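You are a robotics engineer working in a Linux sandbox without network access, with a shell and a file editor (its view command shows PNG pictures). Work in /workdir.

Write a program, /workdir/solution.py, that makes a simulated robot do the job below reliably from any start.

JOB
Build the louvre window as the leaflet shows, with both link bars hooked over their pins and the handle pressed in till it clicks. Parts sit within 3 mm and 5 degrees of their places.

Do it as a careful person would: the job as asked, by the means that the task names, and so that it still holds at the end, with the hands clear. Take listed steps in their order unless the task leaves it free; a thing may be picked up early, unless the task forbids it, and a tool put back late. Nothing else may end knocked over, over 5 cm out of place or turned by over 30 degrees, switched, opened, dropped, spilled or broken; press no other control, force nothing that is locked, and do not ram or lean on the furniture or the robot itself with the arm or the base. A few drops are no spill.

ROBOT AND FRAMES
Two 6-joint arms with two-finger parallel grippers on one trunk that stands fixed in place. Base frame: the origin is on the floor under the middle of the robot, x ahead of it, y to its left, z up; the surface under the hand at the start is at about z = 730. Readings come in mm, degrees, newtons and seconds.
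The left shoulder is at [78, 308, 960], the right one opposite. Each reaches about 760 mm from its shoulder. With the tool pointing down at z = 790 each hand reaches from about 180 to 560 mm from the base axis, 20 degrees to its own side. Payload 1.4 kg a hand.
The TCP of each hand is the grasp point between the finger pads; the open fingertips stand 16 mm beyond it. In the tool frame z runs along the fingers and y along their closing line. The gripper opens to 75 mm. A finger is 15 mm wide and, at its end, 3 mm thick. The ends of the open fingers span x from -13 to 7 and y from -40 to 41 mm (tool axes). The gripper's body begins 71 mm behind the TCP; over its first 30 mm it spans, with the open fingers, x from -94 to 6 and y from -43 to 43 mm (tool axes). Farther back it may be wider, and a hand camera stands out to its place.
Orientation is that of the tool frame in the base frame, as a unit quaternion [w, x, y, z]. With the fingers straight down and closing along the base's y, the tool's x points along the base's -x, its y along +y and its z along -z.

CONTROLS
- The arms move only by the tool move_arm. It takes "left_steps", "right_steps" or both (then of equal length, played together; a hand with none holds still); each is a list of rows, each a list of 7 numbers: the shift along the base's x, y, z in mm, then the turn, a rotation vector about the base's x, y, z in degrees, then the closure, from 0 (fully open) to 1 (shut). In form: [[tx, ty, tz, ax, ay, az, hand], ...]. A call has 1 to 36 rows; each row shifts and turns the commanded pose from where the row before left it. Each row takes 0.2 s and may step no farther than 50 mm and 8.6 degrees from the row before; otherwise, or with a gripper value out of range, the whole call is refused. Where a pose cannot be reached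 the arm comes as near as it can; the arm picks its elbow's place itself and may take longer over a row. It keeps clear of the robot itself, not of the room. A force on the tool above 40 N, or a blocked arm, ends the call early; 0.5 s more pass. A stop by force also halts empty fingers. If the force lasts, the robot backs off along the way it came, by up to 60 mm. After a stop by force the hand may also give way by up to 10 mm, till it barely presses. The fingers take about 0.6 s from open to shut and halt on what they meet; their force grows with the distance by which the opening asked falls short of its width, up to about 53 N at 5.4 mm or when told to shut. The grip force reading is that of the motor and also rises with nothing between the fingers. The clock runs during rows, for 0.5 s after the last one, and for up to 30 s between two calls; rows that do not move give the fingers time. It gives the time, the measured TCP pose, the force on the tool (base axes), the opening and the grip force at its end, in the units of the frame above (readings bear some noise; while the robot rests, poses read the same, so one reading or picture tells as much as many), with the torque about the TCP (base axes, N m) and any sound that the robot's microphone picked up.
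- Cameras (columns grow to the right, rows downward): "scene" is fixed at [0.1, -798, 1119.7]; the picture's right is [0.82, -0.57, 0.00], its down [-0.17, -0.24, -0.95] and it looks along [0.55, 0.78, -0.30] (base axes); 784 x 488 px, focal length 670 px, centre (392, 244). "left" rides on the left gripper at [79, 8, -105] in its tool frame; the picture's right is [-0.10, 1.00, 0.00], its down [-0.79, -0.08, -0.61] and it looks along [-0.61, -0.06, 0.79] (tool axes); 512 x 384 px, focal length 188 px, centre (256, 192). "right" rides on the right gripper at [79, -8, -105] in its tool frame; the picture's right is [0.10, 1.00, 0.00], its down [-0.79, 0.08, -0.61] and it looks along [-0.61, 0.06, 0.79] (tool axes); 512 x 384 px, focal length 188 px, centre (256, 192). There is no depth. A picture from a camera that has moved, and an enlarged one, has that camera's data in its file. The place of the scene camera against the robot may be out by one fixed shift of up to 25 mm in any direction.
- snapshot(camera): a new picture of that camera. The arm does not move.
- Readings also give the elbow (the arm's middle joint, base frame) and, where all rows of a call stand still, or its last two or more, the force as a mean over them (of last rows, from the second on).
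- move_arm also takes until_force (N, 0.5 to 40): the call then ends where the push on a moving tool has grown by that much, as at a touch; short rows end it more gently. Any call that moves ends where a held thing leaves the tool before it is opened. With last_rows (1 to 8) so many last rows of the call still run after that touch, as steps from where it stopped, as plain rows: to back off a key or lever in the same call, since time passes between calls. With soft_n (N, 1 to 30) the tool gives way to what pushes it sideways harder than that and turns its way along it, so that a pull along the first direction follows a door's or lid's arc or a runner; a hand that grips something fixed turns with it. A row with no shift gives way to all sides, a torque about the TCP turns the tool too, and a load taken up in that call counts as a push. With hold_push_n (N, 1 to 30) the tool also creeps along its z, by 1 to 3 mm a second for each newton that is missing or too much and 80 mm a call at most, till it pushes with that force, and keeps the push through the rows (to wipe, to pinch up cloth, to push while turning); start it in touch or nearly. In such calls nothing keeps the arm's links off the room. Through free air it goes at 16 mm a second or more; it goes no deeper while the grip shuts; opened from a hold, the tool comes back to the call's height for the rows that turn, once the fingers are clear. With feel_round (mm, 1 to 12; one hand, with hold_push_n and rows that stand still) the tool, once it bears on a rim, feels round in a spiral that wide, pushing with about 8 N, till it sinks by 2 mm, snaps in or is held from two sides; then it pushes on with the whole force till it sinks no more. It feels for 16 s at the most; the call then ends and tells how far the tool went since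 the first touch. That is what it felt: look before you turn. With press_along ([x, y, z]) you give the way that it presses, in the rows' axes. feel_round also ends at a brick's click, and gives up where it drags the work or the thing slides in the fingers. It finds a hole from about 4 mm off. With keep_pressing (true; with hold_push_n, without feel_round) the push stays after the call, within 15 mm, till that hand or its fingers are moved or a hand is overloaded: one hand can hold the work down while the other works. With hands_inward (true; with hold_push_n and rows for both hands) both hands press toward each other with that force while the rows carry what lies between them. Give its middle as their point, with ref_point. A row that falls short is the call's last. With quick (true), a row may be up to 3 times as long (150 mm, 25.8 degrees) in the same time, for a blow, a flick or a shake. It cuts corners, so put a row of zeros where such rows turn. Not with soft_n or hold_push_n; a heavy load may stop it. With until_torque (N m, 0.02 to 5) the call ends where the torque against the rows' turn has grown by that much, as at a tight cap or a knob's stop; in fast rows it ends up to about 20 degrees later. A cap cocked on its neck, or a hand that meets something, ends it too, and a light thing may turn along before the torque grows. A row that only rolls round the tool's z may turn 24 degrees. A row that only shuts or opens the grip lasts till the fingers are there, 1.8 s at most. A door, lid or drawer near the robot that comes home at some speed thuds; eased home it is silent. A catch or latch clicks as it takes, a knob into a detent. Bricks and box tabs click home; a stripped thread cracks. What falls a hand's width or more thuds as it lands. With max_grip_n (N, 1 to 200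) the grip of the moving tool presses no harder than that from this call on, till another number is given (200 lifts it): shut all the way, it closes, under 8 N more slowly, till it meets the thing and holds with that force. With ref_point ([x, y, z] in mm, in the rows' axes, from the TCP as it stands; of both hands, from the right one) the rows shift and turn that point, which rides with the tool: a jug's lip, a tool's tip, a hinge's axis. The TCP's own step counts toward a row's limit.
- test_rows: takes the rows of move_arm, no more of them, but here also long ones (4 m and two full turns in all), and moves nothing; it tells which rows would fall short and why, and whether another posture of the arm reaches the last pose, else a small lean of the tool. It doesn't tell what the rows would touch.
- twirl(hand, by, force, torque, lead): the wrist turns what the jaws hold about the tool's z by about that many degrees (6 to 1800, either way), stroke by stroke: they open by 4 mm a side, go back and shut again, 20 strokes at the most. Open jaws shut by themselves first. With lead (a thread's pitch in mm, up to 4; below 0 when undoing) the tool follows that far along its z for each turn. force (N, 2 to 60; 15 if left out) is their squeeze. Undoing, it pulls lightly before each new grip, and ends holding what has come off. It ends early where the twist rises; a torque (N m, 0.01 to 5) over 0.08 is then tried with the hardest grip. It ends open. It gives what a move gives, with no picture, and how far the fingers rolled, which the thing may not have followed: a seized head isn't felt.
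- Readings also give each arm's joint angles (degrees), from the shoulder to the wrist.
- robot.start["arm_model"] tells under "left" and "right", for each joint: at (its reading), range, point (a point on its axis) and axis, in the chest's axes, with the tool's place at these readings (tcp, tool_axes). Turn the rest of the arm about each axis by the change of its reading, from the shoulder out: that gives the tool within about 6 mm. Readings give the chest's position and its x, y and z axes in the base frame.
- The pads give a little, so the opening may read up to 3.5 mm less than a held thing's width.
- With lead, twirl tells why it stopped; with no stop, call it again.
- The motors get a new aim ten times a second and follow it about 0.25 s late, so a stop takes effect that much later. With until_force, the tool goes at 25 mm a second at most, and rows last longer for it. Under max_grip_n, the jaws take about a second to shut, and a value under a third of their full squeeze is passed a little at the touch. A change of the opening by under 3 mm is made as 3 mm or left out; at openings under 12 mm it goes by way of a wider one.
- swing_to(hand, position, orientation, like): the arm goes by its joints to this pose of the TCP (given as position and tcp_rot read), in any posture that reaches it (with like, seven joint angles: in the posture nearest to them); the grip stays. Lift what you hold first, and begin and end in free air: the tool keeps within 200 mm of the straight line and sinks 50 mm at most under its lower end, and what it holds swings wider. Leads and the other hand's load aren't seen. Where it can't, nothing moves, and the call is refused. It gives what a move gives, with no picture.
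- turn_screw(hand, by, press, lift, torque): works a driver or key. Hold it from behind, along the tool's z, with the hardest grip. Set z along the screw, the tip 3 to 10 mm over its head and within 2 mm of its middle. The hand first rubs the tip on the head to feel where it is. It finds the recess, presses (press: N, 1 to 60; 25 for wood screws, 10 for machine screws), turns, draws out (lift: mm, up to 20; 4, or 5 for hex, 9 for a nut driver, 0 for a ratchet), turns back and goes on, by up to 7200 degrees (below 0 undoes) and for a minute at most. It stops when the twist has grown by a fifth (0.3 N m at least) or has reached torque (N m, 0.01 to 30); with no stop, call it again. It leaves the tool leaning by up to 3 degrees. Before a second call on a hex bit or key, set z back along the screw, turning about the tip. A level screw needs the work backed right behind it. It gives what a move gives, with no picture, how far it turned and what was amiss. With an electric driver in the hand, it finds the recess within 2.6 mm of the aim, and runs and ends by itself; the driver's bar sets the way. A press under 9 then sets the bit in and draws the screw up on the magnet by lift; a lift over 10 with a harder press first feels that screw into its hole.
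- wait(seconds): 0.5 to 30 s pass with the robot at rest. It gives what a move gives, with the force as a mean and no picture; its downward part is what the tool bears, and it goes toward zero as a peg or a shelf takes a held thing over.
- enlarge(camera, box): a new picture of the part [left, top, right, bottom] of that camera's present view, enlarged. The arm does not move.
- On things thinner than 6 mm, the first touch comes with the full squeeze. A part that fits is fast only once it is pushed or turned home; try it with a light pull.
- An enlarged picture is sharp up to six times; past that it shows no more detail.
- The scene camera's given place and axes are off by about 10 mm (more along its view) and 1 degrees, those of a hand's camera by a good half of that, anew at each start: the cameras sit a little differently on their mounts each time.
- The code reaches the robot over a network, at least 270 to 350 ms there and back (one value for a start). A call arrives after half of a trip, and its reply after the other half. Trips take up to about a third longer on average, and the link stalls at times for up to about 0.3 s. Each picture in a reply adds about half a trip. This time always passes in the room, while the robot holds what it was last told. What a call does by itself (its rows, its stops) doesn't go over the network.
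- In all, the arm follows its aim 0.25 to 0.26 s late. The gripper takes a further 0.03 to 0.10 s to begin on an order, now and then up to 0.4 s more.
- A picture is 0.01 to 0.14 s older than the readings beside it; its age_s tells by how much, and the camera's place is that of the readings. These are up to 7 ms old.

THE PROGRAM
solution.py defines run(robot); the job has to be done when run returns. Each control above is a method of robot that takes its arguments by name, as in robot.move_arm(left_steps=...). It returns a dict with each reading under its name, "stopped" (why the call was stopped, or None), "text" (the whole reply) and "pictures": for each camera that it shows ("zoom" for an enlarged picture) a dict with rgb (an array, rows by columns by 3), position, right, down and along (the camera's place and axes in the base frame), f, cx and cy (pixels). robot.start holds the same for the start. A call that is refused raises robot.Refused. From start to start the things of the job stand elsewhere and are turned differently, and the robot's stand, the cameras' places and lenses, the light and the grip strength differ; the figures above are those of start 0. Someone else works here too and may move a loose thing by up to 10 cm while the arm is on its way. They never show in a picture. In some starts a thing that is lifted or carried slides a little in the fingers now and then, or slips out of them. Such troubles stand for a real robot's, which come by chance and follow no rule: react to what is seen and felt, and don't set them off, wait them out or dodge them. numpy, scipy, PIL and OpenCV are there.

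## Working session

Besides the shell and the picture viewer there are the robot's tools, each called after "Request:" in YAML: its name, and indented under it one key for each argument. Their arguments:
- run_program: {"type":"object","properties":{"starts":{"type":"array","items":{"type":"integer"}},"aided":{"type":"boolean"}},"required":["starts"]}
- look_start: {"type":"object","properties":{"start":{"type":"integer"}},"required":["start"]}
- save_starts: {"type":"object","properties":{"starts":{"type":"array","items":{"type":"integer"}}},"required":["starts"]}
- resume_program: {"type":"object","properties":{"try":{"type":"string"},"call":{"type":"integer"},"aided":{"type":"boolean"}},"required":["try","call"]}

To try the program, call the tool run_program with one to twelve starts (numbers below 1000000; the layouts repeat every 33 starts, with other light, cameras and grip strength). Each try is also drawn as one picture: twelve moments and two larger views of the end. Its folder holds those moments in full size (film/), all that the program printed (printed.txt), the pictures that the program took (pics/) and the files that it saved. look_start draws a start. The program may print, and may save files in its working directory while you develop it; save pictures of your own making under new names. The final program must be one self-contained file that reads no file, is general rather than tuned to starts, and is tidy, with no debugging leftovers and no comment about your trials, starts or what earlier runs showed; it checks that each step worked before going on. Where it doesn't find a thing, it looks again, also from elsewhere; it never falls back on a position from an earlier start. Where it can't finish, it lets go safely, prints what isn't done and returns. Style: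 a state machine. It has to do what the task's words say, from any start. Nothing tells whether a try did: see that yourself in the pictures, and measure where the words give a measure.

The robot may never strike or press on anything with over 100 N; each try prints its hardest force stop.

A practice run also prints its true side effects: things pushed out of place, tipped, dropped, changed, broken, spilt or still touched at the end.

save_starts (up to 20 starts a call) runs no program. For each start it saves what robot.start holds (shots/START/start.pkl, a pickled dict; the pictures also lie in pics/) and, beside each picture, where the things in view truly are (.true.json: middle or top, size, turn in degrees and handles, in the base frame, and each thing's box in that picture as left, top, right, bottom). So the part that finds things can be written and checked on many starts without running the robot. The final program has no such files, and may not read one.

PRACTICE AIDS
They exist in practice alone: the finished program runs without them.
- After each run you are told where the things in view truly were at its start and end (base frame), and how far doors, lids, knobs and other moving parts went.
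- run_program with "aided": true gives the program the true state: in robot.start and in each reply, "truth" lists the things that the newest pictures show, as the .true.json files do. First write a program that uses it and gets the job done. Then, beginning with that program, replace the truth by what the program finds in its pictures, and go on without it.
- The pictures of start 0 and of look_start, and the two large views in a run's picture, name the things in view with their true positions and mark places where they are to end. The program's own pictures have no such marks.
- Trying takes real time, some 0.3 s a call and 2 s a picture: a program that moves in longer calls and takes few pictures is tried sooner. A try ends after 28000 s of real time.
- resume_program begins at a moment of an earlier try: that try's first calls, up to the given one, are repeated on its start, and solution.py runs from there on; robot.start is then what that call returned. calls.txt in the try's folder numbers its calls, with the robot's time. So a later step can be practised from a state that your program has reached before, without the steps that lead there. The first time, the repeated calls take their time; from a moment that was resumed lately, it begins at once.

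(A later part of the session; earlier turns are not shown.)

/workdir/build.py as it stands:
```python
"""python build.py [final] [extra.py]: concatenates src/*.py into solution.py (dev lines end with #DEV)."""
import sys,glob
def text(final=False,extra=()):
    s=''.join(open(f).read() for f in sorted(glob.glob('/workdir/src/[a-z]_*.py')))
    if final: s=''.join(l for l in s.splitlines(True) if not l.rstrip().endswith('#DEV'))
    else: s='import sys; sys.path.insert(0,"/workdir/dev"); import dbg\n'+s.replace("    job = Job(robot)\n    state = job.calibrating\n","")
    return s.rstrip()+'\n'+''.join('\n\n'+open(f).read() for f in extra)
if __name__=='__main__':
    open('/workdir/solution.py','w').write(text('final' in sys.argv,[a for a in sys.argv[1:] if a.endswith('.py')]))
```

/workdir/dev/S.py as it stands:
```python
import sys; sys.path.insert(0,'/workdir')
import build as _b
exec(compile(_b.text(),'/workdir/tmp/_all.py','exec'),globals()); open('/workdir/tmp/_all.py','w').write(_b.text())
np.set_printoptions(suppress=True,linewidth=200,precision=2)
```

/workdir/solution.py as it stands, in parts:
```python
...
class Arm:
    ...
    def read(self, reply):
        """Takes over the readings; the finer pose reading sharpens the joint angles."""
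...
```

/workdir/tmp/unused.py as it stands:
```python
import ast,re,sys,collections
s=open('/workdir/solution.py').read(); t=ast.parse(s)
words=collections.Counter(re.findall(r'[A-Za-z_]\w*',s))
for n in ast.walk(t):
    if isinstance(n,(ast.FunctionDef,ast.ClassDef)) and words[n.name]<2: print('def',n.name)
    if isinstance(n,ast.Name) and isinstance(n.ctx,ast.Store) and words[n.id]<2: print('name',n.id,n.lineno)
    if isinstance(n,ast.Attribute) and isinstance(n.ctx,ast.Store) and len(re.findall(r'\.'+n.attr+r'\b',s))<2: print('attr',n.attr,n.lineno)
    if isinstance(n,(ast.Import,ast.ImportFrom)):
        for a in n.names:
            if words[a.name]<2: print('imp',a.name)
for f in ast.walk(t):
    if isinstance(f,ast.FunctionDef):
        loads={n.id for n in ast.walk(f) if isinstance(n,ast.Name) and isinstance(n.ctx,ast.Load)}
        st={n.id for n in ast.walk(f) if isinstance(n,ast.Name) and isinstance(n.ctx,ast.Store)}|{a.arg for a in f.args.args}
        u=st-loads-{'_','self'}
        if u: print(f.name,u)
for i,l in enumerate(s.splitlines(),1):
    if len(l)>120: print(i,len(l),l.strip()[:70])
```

```bash
cd /workdir; for s in 1030 1031 1032 1035; do echo == $s; grep -v " move " runs/043_start$s/out.txt | sed -n '/DROP/,$p' | grep -E "DROP|SETBACK|picks|closed|stray |part \[|drags|TEST|routing " | cut -c1-190 | head -36; done
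```

```text
== 1030
[ 304] DROP at [ 563.6 -189.2  931.2]
[ 309] SETBACK the part has slipped out
[ 310] picks [('left', array([ 565., -189.,  776.]), 121, 280), ('right', array([ 565., -189.,  776.]), 201, 280)]
[ 337] stray [ 572.3 -184.4  743. ] 0.72 0.64 1072 [ 0.1  1.  -0. ]
[ 338] picks []
[ 346] drags [('right', array([ 572., -184.,  743.]), 579, array([50.,  0.,  0.]))]
[ 395] picks [('right', array([ 622., -184.,  743.]), 184, 340)]
[ 425] stray [ 614.8 -183.   738.2] 0.85 0.79 1530 [ 0.  1. -0.]
[ 427] picks [('right', array([ 615., -183.,  738.]), 300, 60)]
[ 445] FIT 7 part [90.] 0.90 404 [ 1.7 -1.6  1.5  0.1 -0.2 -0.2] | err [ 3.5 -3.5  2.7]
[ 457] closed right short -0.0 width 0.0 24 [ 2.9  3.2  2.2  0.4 -0.7  0.7]
[ 462] SETBACK the fingers did not close on the part as they should
[ 465] picks [('right', array([ 616., -185.,  740.]), 233, 400)]
[ 497] stray [ 615.9 -187.2  737.1] 0.79 0.74 1117 [0. 1. 0.]
[ 498] picks [('right', array([ 616., -187.,  737.]), 382, 120)]
[ 507] drags [('right', array([ 616., -187.,  737.]), 514, array([25.,  0., -0.]))]
[ 537] FIT 10 part [91.] 0.91 484 [ 0.5  1.8  2.2 -0.3  0.   0.1] | err [ 1.4 -1.4  2.3]
[ 556] closed right short -0.1 width 22.7 24 [-2.6 -0.7 -1.4  0.1  0.3 -0. ]
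[ 560] STATE routing call 87 step 11
[ 560] routing right inf
[ 581] FIT 11 part [81.] 0.81 241 [ 1.1 -0.7 -2.2 -3.1 -1.9 -1.5] | err [-1.8 -3.4 -0.6]
[ 593] closed left short 0.4 width 3.8 4 [ 0.3  0.8 -0.6  0.5 -0.1  0.3]
[ 599] STATE routing call 95 step 11
[ 599] routing left 4.57461503576032
[ 615] FIT 14 part [83.] 0.83 771 [ 3.  -0.4  0.3  1.  -1.4 -0.2] | in frame [-116.     1.9  124.8] true [-116.5    2.8  125. ] tilt 1 yaw 0.0
[ 643] FIT 18 part [84.] 0.84 757 [-0.4  0.   0.1 -0.3 -0.  -0. ] | in frame [-115.2   -0.6  102.4] true [-115.1   -0.   102. ] tilt 1 yaw -1.0
[ 643] TEST DONE
== 1031
[ 311] DROP at [ 544.7 -154.8  958.2]
[ 315] SETBACK the part has slipped out
[ 317] picks [('left', array([ 545., -154.,  774.]), 78, 280), ('right', array([ 545., -154.,  774.]), 41, 280)]
[ 348] stray [ 491.7 -149.3  765.7] 0.73 0.82 1445 [-0.3  1.   0. ]
[ 349] picks []
[ 351] drags [('left', array([ 492., -149.,  766.]), 384, array([-93.3, 100.6, -25. ])), ('right', array([ 492., -149.,  766.]), 352, array([-77.9,  74.9, -25. ]))]
[ 393] picks [('left', array([417., -74., 766.]), 180, 340), ('right', array([417., -74., 766.]), 172, 340)]
[ 423] stray [ 428.7 -102.8  755.5] 0.99 0.78 1670 [-0.2  1.   0. ]
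[ 424] picks [('left', array([ 429., -103.,  756.]), 173, 0), ('right', array([ 429., -103.,  756.]), 156, 0)]
[ 446] FIT 7 part [89.] 0.89 511 [ 1.1 -0.1  1.9  0.   0.  -0.2] | err [1.8 1.1 2.4]
[ 458] closed right short -0.5 width 22.8 24 [ 0.8  1.6  0.1  0.1 -0.1  0.1]
[ 461] STATE routing call 74 step 11
[ 461] routing right inf
[ 473] FIT 8 part [86.] 0.86 350 [-0.5  0.5  0.7  0.4  0.5 -1. ] | err [-1.   2.8  3.8]
[ 484] closed left short -0.2 width 3.6 4 [-0.4  0.6 -0.7 -0.1  0.3  0. ]
[ 491] STATE routing call 81 step 11
[ 491] routing left 3.6557641797311864
[ 512] FIT 11 part [87.] 0.87 732 [ 3.  -0.8 -2.7 -0.  -1.3 -0.9] | in frame [-114.4    4.4  123.9] true [-113.9    5.   123. ] tilt 2 yaw -1.0
[ 546] FIT 15 part [87.] 0.87 717 [-0.1  0.3 -1.7 -0.4  0.3  0.3] | in frame [-113.7   -1.3  102.1] true [-114.1   -1.   103. ] tilt 1 yaw 0.0
[ 547] TEST DONE
== 1032
[ 303] DROP at [ 499.2 -268.   875. ]
[ 307] SETBACK the part has slipped out
[ 308] picks [('left', array([ 500., -268.,  773.]), 279, 280), ('right', array([ 500., -268.,  773.]), 8, 280)]
[ 335] stray [ 517.7 -274.4  734.4] 0.91 0.74 1094 [-0.   1.   0.1]
[ 336] picks [('right', array([ 518., -274.,  734.]), 321, 0)]
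[ 344] drags [('right', array([ 518., -274.,  734.]), 615, array([ 49.2, -45.2, -75. ]))]
[ 369] FIT 5 part [73.] 0.73 345 [ 2.2  1.6 -0.9 -0.2 -0.3 -0.1] | err [2.9 1.2 1.5]
[ 380] closed right short 2.5 width 0.0 24 [ 1.8  1.1  3.2  0.4 -0.3  0.1]
[ 386] SETBACK the fingers did not close on the part as they should
[ 391] picks []
[ 399] drags [('right', array([ 520., -273.,  733.]), 696, array([ 43.6, -13.3, -75. ]))]
[ 440] stray [ 519.5 -276.5  733.9] 0.85 0.77 1340 [-0.  1. -0.]
[ 441] picks []
[ 449] drags [('right', array([ 519., -277.,  734.]), 628, array([ 42.8, -39.3, -75. ]))]
[ 493] picks [('right', array([ 569., -327.,  734.]), 196, 400)]
[ 519] stray [ 429.9 -339.   750. ] 0.10 0.56 725 [ 0. -0.  1.]
[ 526] stray [ 521.5 -277.5  736.8] 1.04 0.76 1383 [-0.   1.   0.1]
[ 527] picks [('right', array([ 522., -277.,  737.]), 266, 0)]
[ 546] FIT 10 part [83.] 0.83 401 [-0.5  0.  -3.5 -0.3 -0.2 -0.1] | err [ 1.  -1.5  1.3]
[ 555] closed right short 7.1 width 32.0 24 [-3.9 -0.3  6.   0.1  0.9 -0.2]
[ 558] SETBACK the fingers did not close on the part as they should
[ 560] picks [('right', array([ 521., -277.,  733.]), 305, 340)]
[ 565] drags [('right', array([ 521., -277.,  733.]), 679, array([ 50.8, -49.9, -75. ]))]
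[ 597] stray [ 521.3 -276.4  734.2] 0.88 0.75 1434 [-0.  1. -0.]
[ 597] picks []
[ 603] drags [('right', array([ 521., -276.,  734.]), 670, array([ 53.2, -39.1, -75. ]))]
[ 632] picks [('right', array([ 571., -326.,  734.]), 205, 400)]
[ 657] stray [ 523.7 -276.9  736.1] 0.96 0.85 1505 [-0.  1. -0.]
[ 657] picks []
[ 663] drags [('right', array([ 524., -277.,  736.]), 611, array([ 91.7, -29.7, -50. ]))]
[ 696] picks [('right', array([ 624., -302.,  736.]), 246, 340)]
[ 720] stray [ 604.2 -304.8  733.9] 0.78 0.73 1337 [-0.  1. -0.]
[ 720] picks [('right', array([ 604., -305.,  734.]), 197, 60)]
[ 732] FIT 17 part [91.] 0.91 411 [ 0.9  1.1  1.6 -0.1 -0.3  0. ] | err [1.1 0.3 3.5]
[ 740] closed right short 3.3 width 22.7 24 [-0.   1.9  2.6  0.5  0.1  0.4]
[ 742] STATE routing call 120 step 11
== 1035
[ 288] DROP at [536.6 -82.2 848.5]
[ 294] SETBACK the part has slipped out
[ 295] picks [('right', array([536., -81., 762.]), 326, 280)]
[ 325] stray [ 508.7 -120.4  752. ] 0.95 0.68 1319 [0.2 1.  0.1]
[ 327] picks [('left', array([ 509., -120.,  752.]), 294, 9), ('right', array([ 509., -120.,  752.]), 169, 9)]
[ 343] FIT 5 part [87.] 0.87 400 [-1.1  3.7  0.6 -0.3 -0.1  0.3] | err [1.6 1.3 2.5]
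[ 349] closed right short -0.3 width 23.0 24 [-0.6 -4.5  0.1 -1.1  0.4  0.2]
[ 354] STATE routing call 57 step 11
[ 354] routing right inf
[ 372] FIT 6 part [93.] 0.93 367 [-0.1 -0.5  1.6 -0.2 -1.1 -0.2] | err [0.  0.5 3.7]
[ 390] closed left short 1.2 width 3.7 4 [-0.4  0.8 -0.4  0.5  0.1  0.2]
[ 396] STATE routing call 66 step 11
[ 396] routing left 4.42103661726064
[ 416] FIT 9 part [77.] 0.77 765 [ 1.6 -0.4 -4.4  0.4 -0.7  0.5] | in frame [-116.6    0.5  119.5] true [-117.    1.  119.] tilt 1 yaw 0.0
[ 450] FIT 13 part [80.] 0.80 792 [ 0.   0.  -0.1  0.3  0.1 -0.2] | in frame [-114.6   -1.   102.5] true [-114.   -1.  103.] tilt 0 yaw 0.0
[ 450] TEST DONE
```

```bash
cd /workdir; python build.py; (timeout 400 python tmp/mockrun.py 31 > tmp/m1.txt 2>&1 &) ; timeout 400 python tmp/mockrun.py 3 > tmp/m2.txt 2>&1; sleep 3; tail -4 tmp/m1.txt tmp/m2.txt | cut -c1-200; grep -c SETBACK tmp/m1.txt tmp/m2.txt; python build.py final; python tmp/unused.py; awk 'length>120' solution.py; diff final_036.py solution.py | grep -c '^[<>]'
```

```text
tmp/m1.txt:0
tmp/m2.txt:0
imp numpy
def run
132
tail: option used in invalid context -- 4
```

```bash
cd /workdir; tail -n 4 tmp/m1.txt tmp/m2.txt; cp solution.py final_044.py; cp -r src src_044; wc solution.py; python -c "import ast;ast.parse(open('solution.py').read())"; grep -n "DEV\|truth" solution.py | head
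```

```text
==> tmp/m1.txt <==

==> tmp/m2.txt <==
[  31] goal blocked right [ 23.55 -35.1 ] 30.0
[  53] goal blocked right [ 13.09 -55.95] 25.051563262939453
[  58] drags [('right', array([ 640., -220.,  738.]), 388, array([ -97.52, -154.29,  -75.  ]))]
3 OK 6 pa | no pa | no pa | no pa | no pa | no ch dr pa | no | no | no | no | no | no | no pa  calls 188 sim 418 cpu 94 [86, 81, 76, 78, 87, 86, 83, 74, 69, 86, 86, 86]
  2574  17132 136526 solution.py
```

```bash
cd /workdir; cat tmp/m1.txt | tail; ps aux | grep -i mock | head; ls
```

```text
agent    16572  0.0  0.0   7696  3260 ?        S    04:10   0:00 timeout 400 python tmp/mockrun.py 31
agent    16632  0.0  0.0   4320  2688 ?        S    04:12   0:00 grep -i mock
build.py
dev
final_032.py
final_036.py
final_044.py
pics
probe1.py
probe2.py
probe3.py
probe4.py
probe5.py
probe6.py
probe7.py
runs
shots
solution.py
src
src_031
src_032
src_036
src_042
src_044
start0
tmp
```

```bash
cd /workdir; for i in $(seq 1 40); do if pgrep -f mockrun.py >/dev/null; then sleep 5; else break; fi; done; cat tmp/m1.txt
```

```text
[  26] goal blocked right [ 23.46 -71.65] 30.0
[  58] goal blocked right [ 25.12 -37.3 ] 25.453987641768023
[  92] drags [('left', array([ 520., -227.,  744.]), 1002, array([25.,  0.,  0.])), ('right', array([ 520., -227.,  744.]), 389, array([ -2.92,  29.78, -50.  ]))]
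31 OK 6 pa | no pa | no pa | no pa | no pa | no pa pa | no | no | no | no | no | no | no pa  calls 191 sim 424 cpu 141 [83, 74, 60, 85, 85, 62, 80, 75, 66, 85, 84, 86]
```

Request:
run_program:
  starts: [1120,1111,1092,1109,1112,1119,1090,1100,1105,1116,1121,1102]

```text
start 1120: the program ran to its end; ended at 1139 s after 483 calls; force stops 0; side effects: none; picture: runs/044_start1120/film.png
truly, at the start (base frame, mm): louvre frame middle [380.0, 1.0, 761.0], turned -95.0 degrees; glass slat middle [412.0, 300.0, 786.0], turned 0.0 degrees; glass slat middle [412.0, 245.0, 786.0], turned 0.0 degrees; glass slat middle [412.0, 190.0, 786.0], turned 0.0 degrees; slat clip middle [351.0, -285.0, 744.0], turned 2.0 degrees; slat clip middle [445.0, -493.0, 738.0], turned 173.0 degrees; slat clip middle [520.0, -227.0, 744.0], turned 77.0 degrees; slat clip middle [499.0, -302.0, 744.0], turned -147.0 degrees; slat clip middle [220.0, -235.0, 738.0], turned 16.0 degrees; slat clip middle [457.0, -270.0, 752.0], turned 54.0 degrees; link bar middle [412.0, -347.0, 748.0], turned -90.0 degrees; link bar middle [412.0, -387.0, 748.0], turned -90.0 degrees; louvre handle middle [504.0, -257.0, 776.0], turned 90.0 degrees; blue mailer left inner wall middle [307.0, -545.0, 731.0], turned to 0.0 degrees (shut 90.0, open 0.0); blue mailer left wall top middle [307.0, -576.0, 731.0], turned to 0.0 degrees (shut 90.0, open 0.0); louvre leaflet middle [682.0, -30.0, 863.0], turned -90.0 degrees
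truly, at the end (base frame, mm): louvre frame middle [380.0, 1.0, 761.0], turned -95.0 degrees; glass slat middle [380.0, 1.0, 789.0], turned -95.0 degrees; glass slat middle [468.0, -7.0, 789.0], turned -95.0 degrees; glass slat middle [293.0, 8.0, 789.0], turned -95.0 degrees; slat clip middle [371.0, -105.0, 780.0], turned -95.0 degrees; slat clip middle [477.0, 100.0, 780.0], turned 85.0 degrees; slat clip middle [283.0, -98.0, 780.0], turned -95.0 degrees; slat clip middle [459.0, -113.0, 780.0], turned -95.0 degrees; slat clip middle [302.0, 115.0, 780.0], turned 85.0 degrees; link bar middle [371.0, -114.0, 809.0], turned -95.0 degrees; link bar middle [390.0, 115.0, 809.0], turned -95.0 degrees; louvre handle middle [324.0, -134.0, 815.0], turned -165.0 degrees; blue mailer left inner wall middle [307.0, -545.0, 731.0], turned to 0.0 degrees (shut 90.0, open 0.0); blue mailer left wall top middle [307.0, -576.0, 731.0], turned to 0.0 degrees (shut 90.0, open 0.0); blue mailer left outer wall middle [307.0, -606.0, 731.0], turned to -0.0 degrees (shut 90.0, open 0.0); blue mailer left back ear middle [390.0, -613.0, 731.0], turned to 0.0 degrees (shut 90.0, open 0.0)
truly, parts that move: blue mailer left inner wall turns from 90 (shut) to 0 (open) degrees: 0 at the start, 0 to 0 on the way, 0 at the end; blue mailer left wall top turns from 90 (shut) to 0 (open) degrees: 0 at the start, 0 to 0 on the way, 0 at the end; blue mailer left outer wall turns from 90 (shut) to 0 (open) degrees: -0 at the start, -0 to -0 on the way, -0 at the end; blue mailer left back ear turns from 90 (shut) to 0 (open) degrees: 0 at the start, 0 to 0 on the way, 0 at the end; blue mailer left lid wing turns from 90 (shut) to 0 (open) degrees: 0 at the start, 0 to 0 on the way, 0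 at the end; blue mailer left front ear turns from 90 (shut) to 0 (open) degrees: -0 at the start, -0 to -0 on the way, -0 at the end
While passing: the clip can't be made out in the hand

start 1111: the program ran to its end; ended at 1128 s after 475 calls; force stops 0; side effects: none; picture: runs/044_start1111/film.png
truly, at the start (base frame, mm): louvre frame middle [339.0, 13.0, 761.0], turned -87.0 degrees; glass slat middle [362.0, 350.0, 786.0], turned 0.0 degrees; glass slat middle [362.0, 295.0, 786.0], turned 0.0 degrees; glass slat middle [362.0, 240.0, 786.0], turned 0.0 degrees; slat clip middle [247.0, -240.0, 753.0], turned 112.0 degrees; slat clip middle [221.0, -222.0, 738.0], turned 160.0 degrees; slat clip middle [573.0, -220.0, 738.0], turned -80.0 degrees; slat clip middle [472.0, -408.0, 738.0], turned 73.0 degrees; slat clip middle [430.0, -242.0, 744.0], turned 17.0 degrees; slat clip middle [200.0, -370.0, 738.0], turned -17.0 degrees; link bar middle [362.0, -297.0, 748.0], turned -90.0 degrees; link bar middle [362.0, -337.0, 748.0], turned -90.0 degrees; louvre handle middle [454.0, -207.0, 776.0], turned 90.0 degrees; louvre leaflet middle [618.0, 60.0, 863.0], turned -90.0 degrees; blue mailer left inner wall middle [257.0, -495.0, 731.0], turned to 0.0 degrees (shut 90.0, open 0.0); blue mailer left wall top middle [257.0, -526.0, 731.0], turned to 0.0 degrees (shut 90.0, open 0.0)
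truly, at the end (base frame, mm): louvre frame middle [339.0, 13.0, 761.0], turned -87.0 degrees; glass slat middle [251.0, 7.0, 789.0], turned -86.0 degrees; glass slat middle [338.0, 14.0, 789.0], turned -87.0 degrees; glass slat middle [427.0, 19.0, 789.0], turned -86.0 degrees; slat clip middle [333.0, 120.0, 780.0], turned 93.0 degrees; slat clip middle [258.0, -99.0, 780.0], turned -87.0 degrees; slat clip middle [245.0, 114.0, 780.0], turned 93.0 degrees; slat clip middle [420.0, 125.0, 780.0], turned 93.0 degrees; slat clip middle [433.0, -88.0, 780.0], turned -87.0 degrees; slat clip middle [345.0, -93.0, 780.0], turned -87.0 degrees; link bar middle [346.0, -102.0, 809.0], turned -86.0 degrees; link bar middle [332.0, 128.0, 809.0], turned -87.0 degrees; louvre handle middle [303.0, -128.0, 815.0], turned 44.0 degrees; blue mailer left inner wall middle [257.0, -495.0, 731.0], turned to 0.0 degrees (shut 90.0, open 0.0); blue mailer left wall top middle [257.0, -526.0, 731.0], turned to 0.0 degrees (shut 90.0, open 0.0); blue mailer left outer wall middle [257.0, -556.0, 731.0], turned to -0.0 degrees (shut 90.0, open 0.0)
truly, parts that move: blue mailer left inner wall turns from 90 (shut) to 0 (open) degrees: 0 at the start, 0 to 0 on the way, 0 at the end; blue mailer left wall top turns from 90 (shut) to 0 (open) degrees: 0 at the start, 0 to 0 on the way, 0 at the end; blue mailer left outer wall turns from 90 (shut) to 0 (open) degrees: -0 at the start, -0 to -0 on the way, -0 at the end; blue mailer left back ear turns from 90 (shut) to 0 (open) degrees: 0 at the start, 0 to 0 on the way, 0 at the end; blue mailer left lid wing turns from 90 (shut) to 0 (open) degrees: 0 at the start, 0 to 0 on the way, 0 at the end
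While picking: the fingers did not close on the part as they should

start 1092: the program ran to its end; ended at 1103 s after 483 calls; force stops 0; side effects: none; picture: runs/044_start1092/film.png
truly, at the start (base frame, mm): louvre frame middle [418.0, 103.0, 761.0], turned -83.0 degrees; glass slat middle [462.0, 400.0, 786.0], turned 0.0 degrees; glass slat middle [462.0, 345.0, 786.0], turned 0.0 degrees; glass slat middle [462.0, 290.0, 786.0], turned 0.0 degrees; slat clip middle [550.0, -324.0, 738.0], turned 72.0 degrees; slat clip middle [483.0, -403.0, 738.0], turned 160.0 degrees; slat clip middle [543.0, -180.0, 752.0], turned -154.0 degrees; slat clip middle [278.0, -128.0, 738.0], turned -48.0 degrees; slat clip middle [640.0, -220.0, 738.0], turned -151.0 degrees; slat clip middle [559.0, -234.0, 761.0], turned 175.0 degrees; link bar middle [462.0, -247.0, 748.0], turned -90.0 degrees; link bar middle [462.0, -287.0, 748.0], turned -90.0 degrees; louvre handle middle [557.0, -156.0, 776.0], turned 90.0 degrees; blue mailer left front ear middle [274.0, -513.0, 731.0], turned to -0.0 degrees (shut 90.0, open 0.0); blue mailer left wall top middle [357.0, -476.0, 731.0], turned to 0.0 degrees (shut 90.0, open 0.0); blue mailer left inner wall middle [357.0, -445.0, 731.0], turned to 0.0 degrees (shut 90.0, open 0.0)
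truly, at the end (base frame, mm): louvre frame middle [418.0, 103.0, 761.0], turned -83.0 degrees; glass slat middle [330.0, 93.0, 789.0], turned -83.0 degrees; glass slat middle [418.0, 104.0, 789.0], turned -83.0 degrees; glass slat middle [505.0, 113.0, 789.0], turned -84.0 degrees; slat clip middle [517.0, 8.0, 780.0], turned -83.0 degrees; slat clip middle [493.0, 219.0, 780.0], turned 97.0 degrees; slat clip middle [430.0, -2.0, 780.0], turned -83.0 degrees; slat clip middle [406.0, 209.0, 780.0], turned 97.0 degrees; slat clip middle [342.0, -13.0, 780.0], turned -83.0 degrees; slat clip middle [318.0, 199.0, 780.0], turned 97.0 degrees; link bar middle [404.0, 218.0, 809.0], turned -83.0 degrees; link bar middle [431.0, -11.0, 809.0], turned -83.0 degrees; louvre handle middle [390.0, -40.0, 815.0], turned 125.0 degrees; blue mailer left inner wall middle [357.0, -445.0, 731.0], turned to 0.0 degrees (shut 90.0, open 0.0); blue mailer left wall top middle [357.0, -476.0, 731.0], turned to 0.0 degrees (shut 90.0, open 0.0); blue mailer left front ear middle [274.0, -513.0, 731.0], turned to -0.0 degrees (shut 90.0, open 0.0)
truly, parts that move: blue mailer left front ear turns from 90 (shut) to 0 (open) degrees: -0 at the start, -0 to -0 on the way, -0 at the end; blue mailer left wall top turns from 90 (shut) to 0 (open) degrees: 0 at the start, 0 to 0 on the way, 0 at the end; blue mailer left inner wall turns from 90 (shut) to 0 (open) degrees: 0 at the start, 0 to 0 on the way, 0 at the end; blue mailer left outer wall turns from 90 (shut) to 0 (open) degrees: -0 at the start, -0 to -0 on the way, -0 at the end; blue mailer left back ear turns from 90 (shut) to 0 (open) degrees: 0 at the start, 0 to 0 on the way, 0 at the end; blue mailer left lid wing turns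 from 90 (shut) to 0 (open) degrees: 0 at the start, 0 to 0 on the way, 0 at the end

start 1109: the program ran to its end; ended at 1102 s after 437 calls; force stops 0; side effects: lv clip0 on the floor; picture: runs/044_start1109/film.png
truly, at the start (base frame, mm): louvre frame middle [425.0, 123.0, 761.0], turned -88.0 degrees; glass slat middle [462.0, 450.0, 786.0], turned 0.0 degrees; glass slat middle [462.0, 395.0, 786.0], turned 0.0 degrees; glass slat middle [462.0, 340.0, 786.0], turned 0.0 degrees; slat clip middle [258.0, -130.0, 738.0], turned 3.0 degrees; slat clip middle [375.0, -297.0, 738.0], turned -87.0 degrees; slat clip middle [307.0, -208.0, 738.0], turned -3.0 degrees; slat clip middle [292.0, -101.0, 738.0], turned 5.0 degrees; slat clip middle [681.0, -138.0, 738.0], turned -158.0 degrees; slat clip middle [397.0, -109.0, 744.0], turned 91.0 degrees; link bar middle [462.0, -197.0, 748.0], turned -90.0 degrees; link bar middle [462.0, -237.0, 748.0], turned -90.0 degrees; louvre handle middle [554.0, -107.0, 776.0], turned 90.0 degrees; blue mailer left inner wall middle [357.0, -395.0, 731.0], turned to 0.0 degrees (shut 90.0, open 0.0); blue mailer left wall top middle [357.0, -425.0, 731.0], turned to 0.0 degrees (shut 90.0, open 0.0); louvre leaflet middle [699.0, 141.0, 863.0], turned -90.0 degrees
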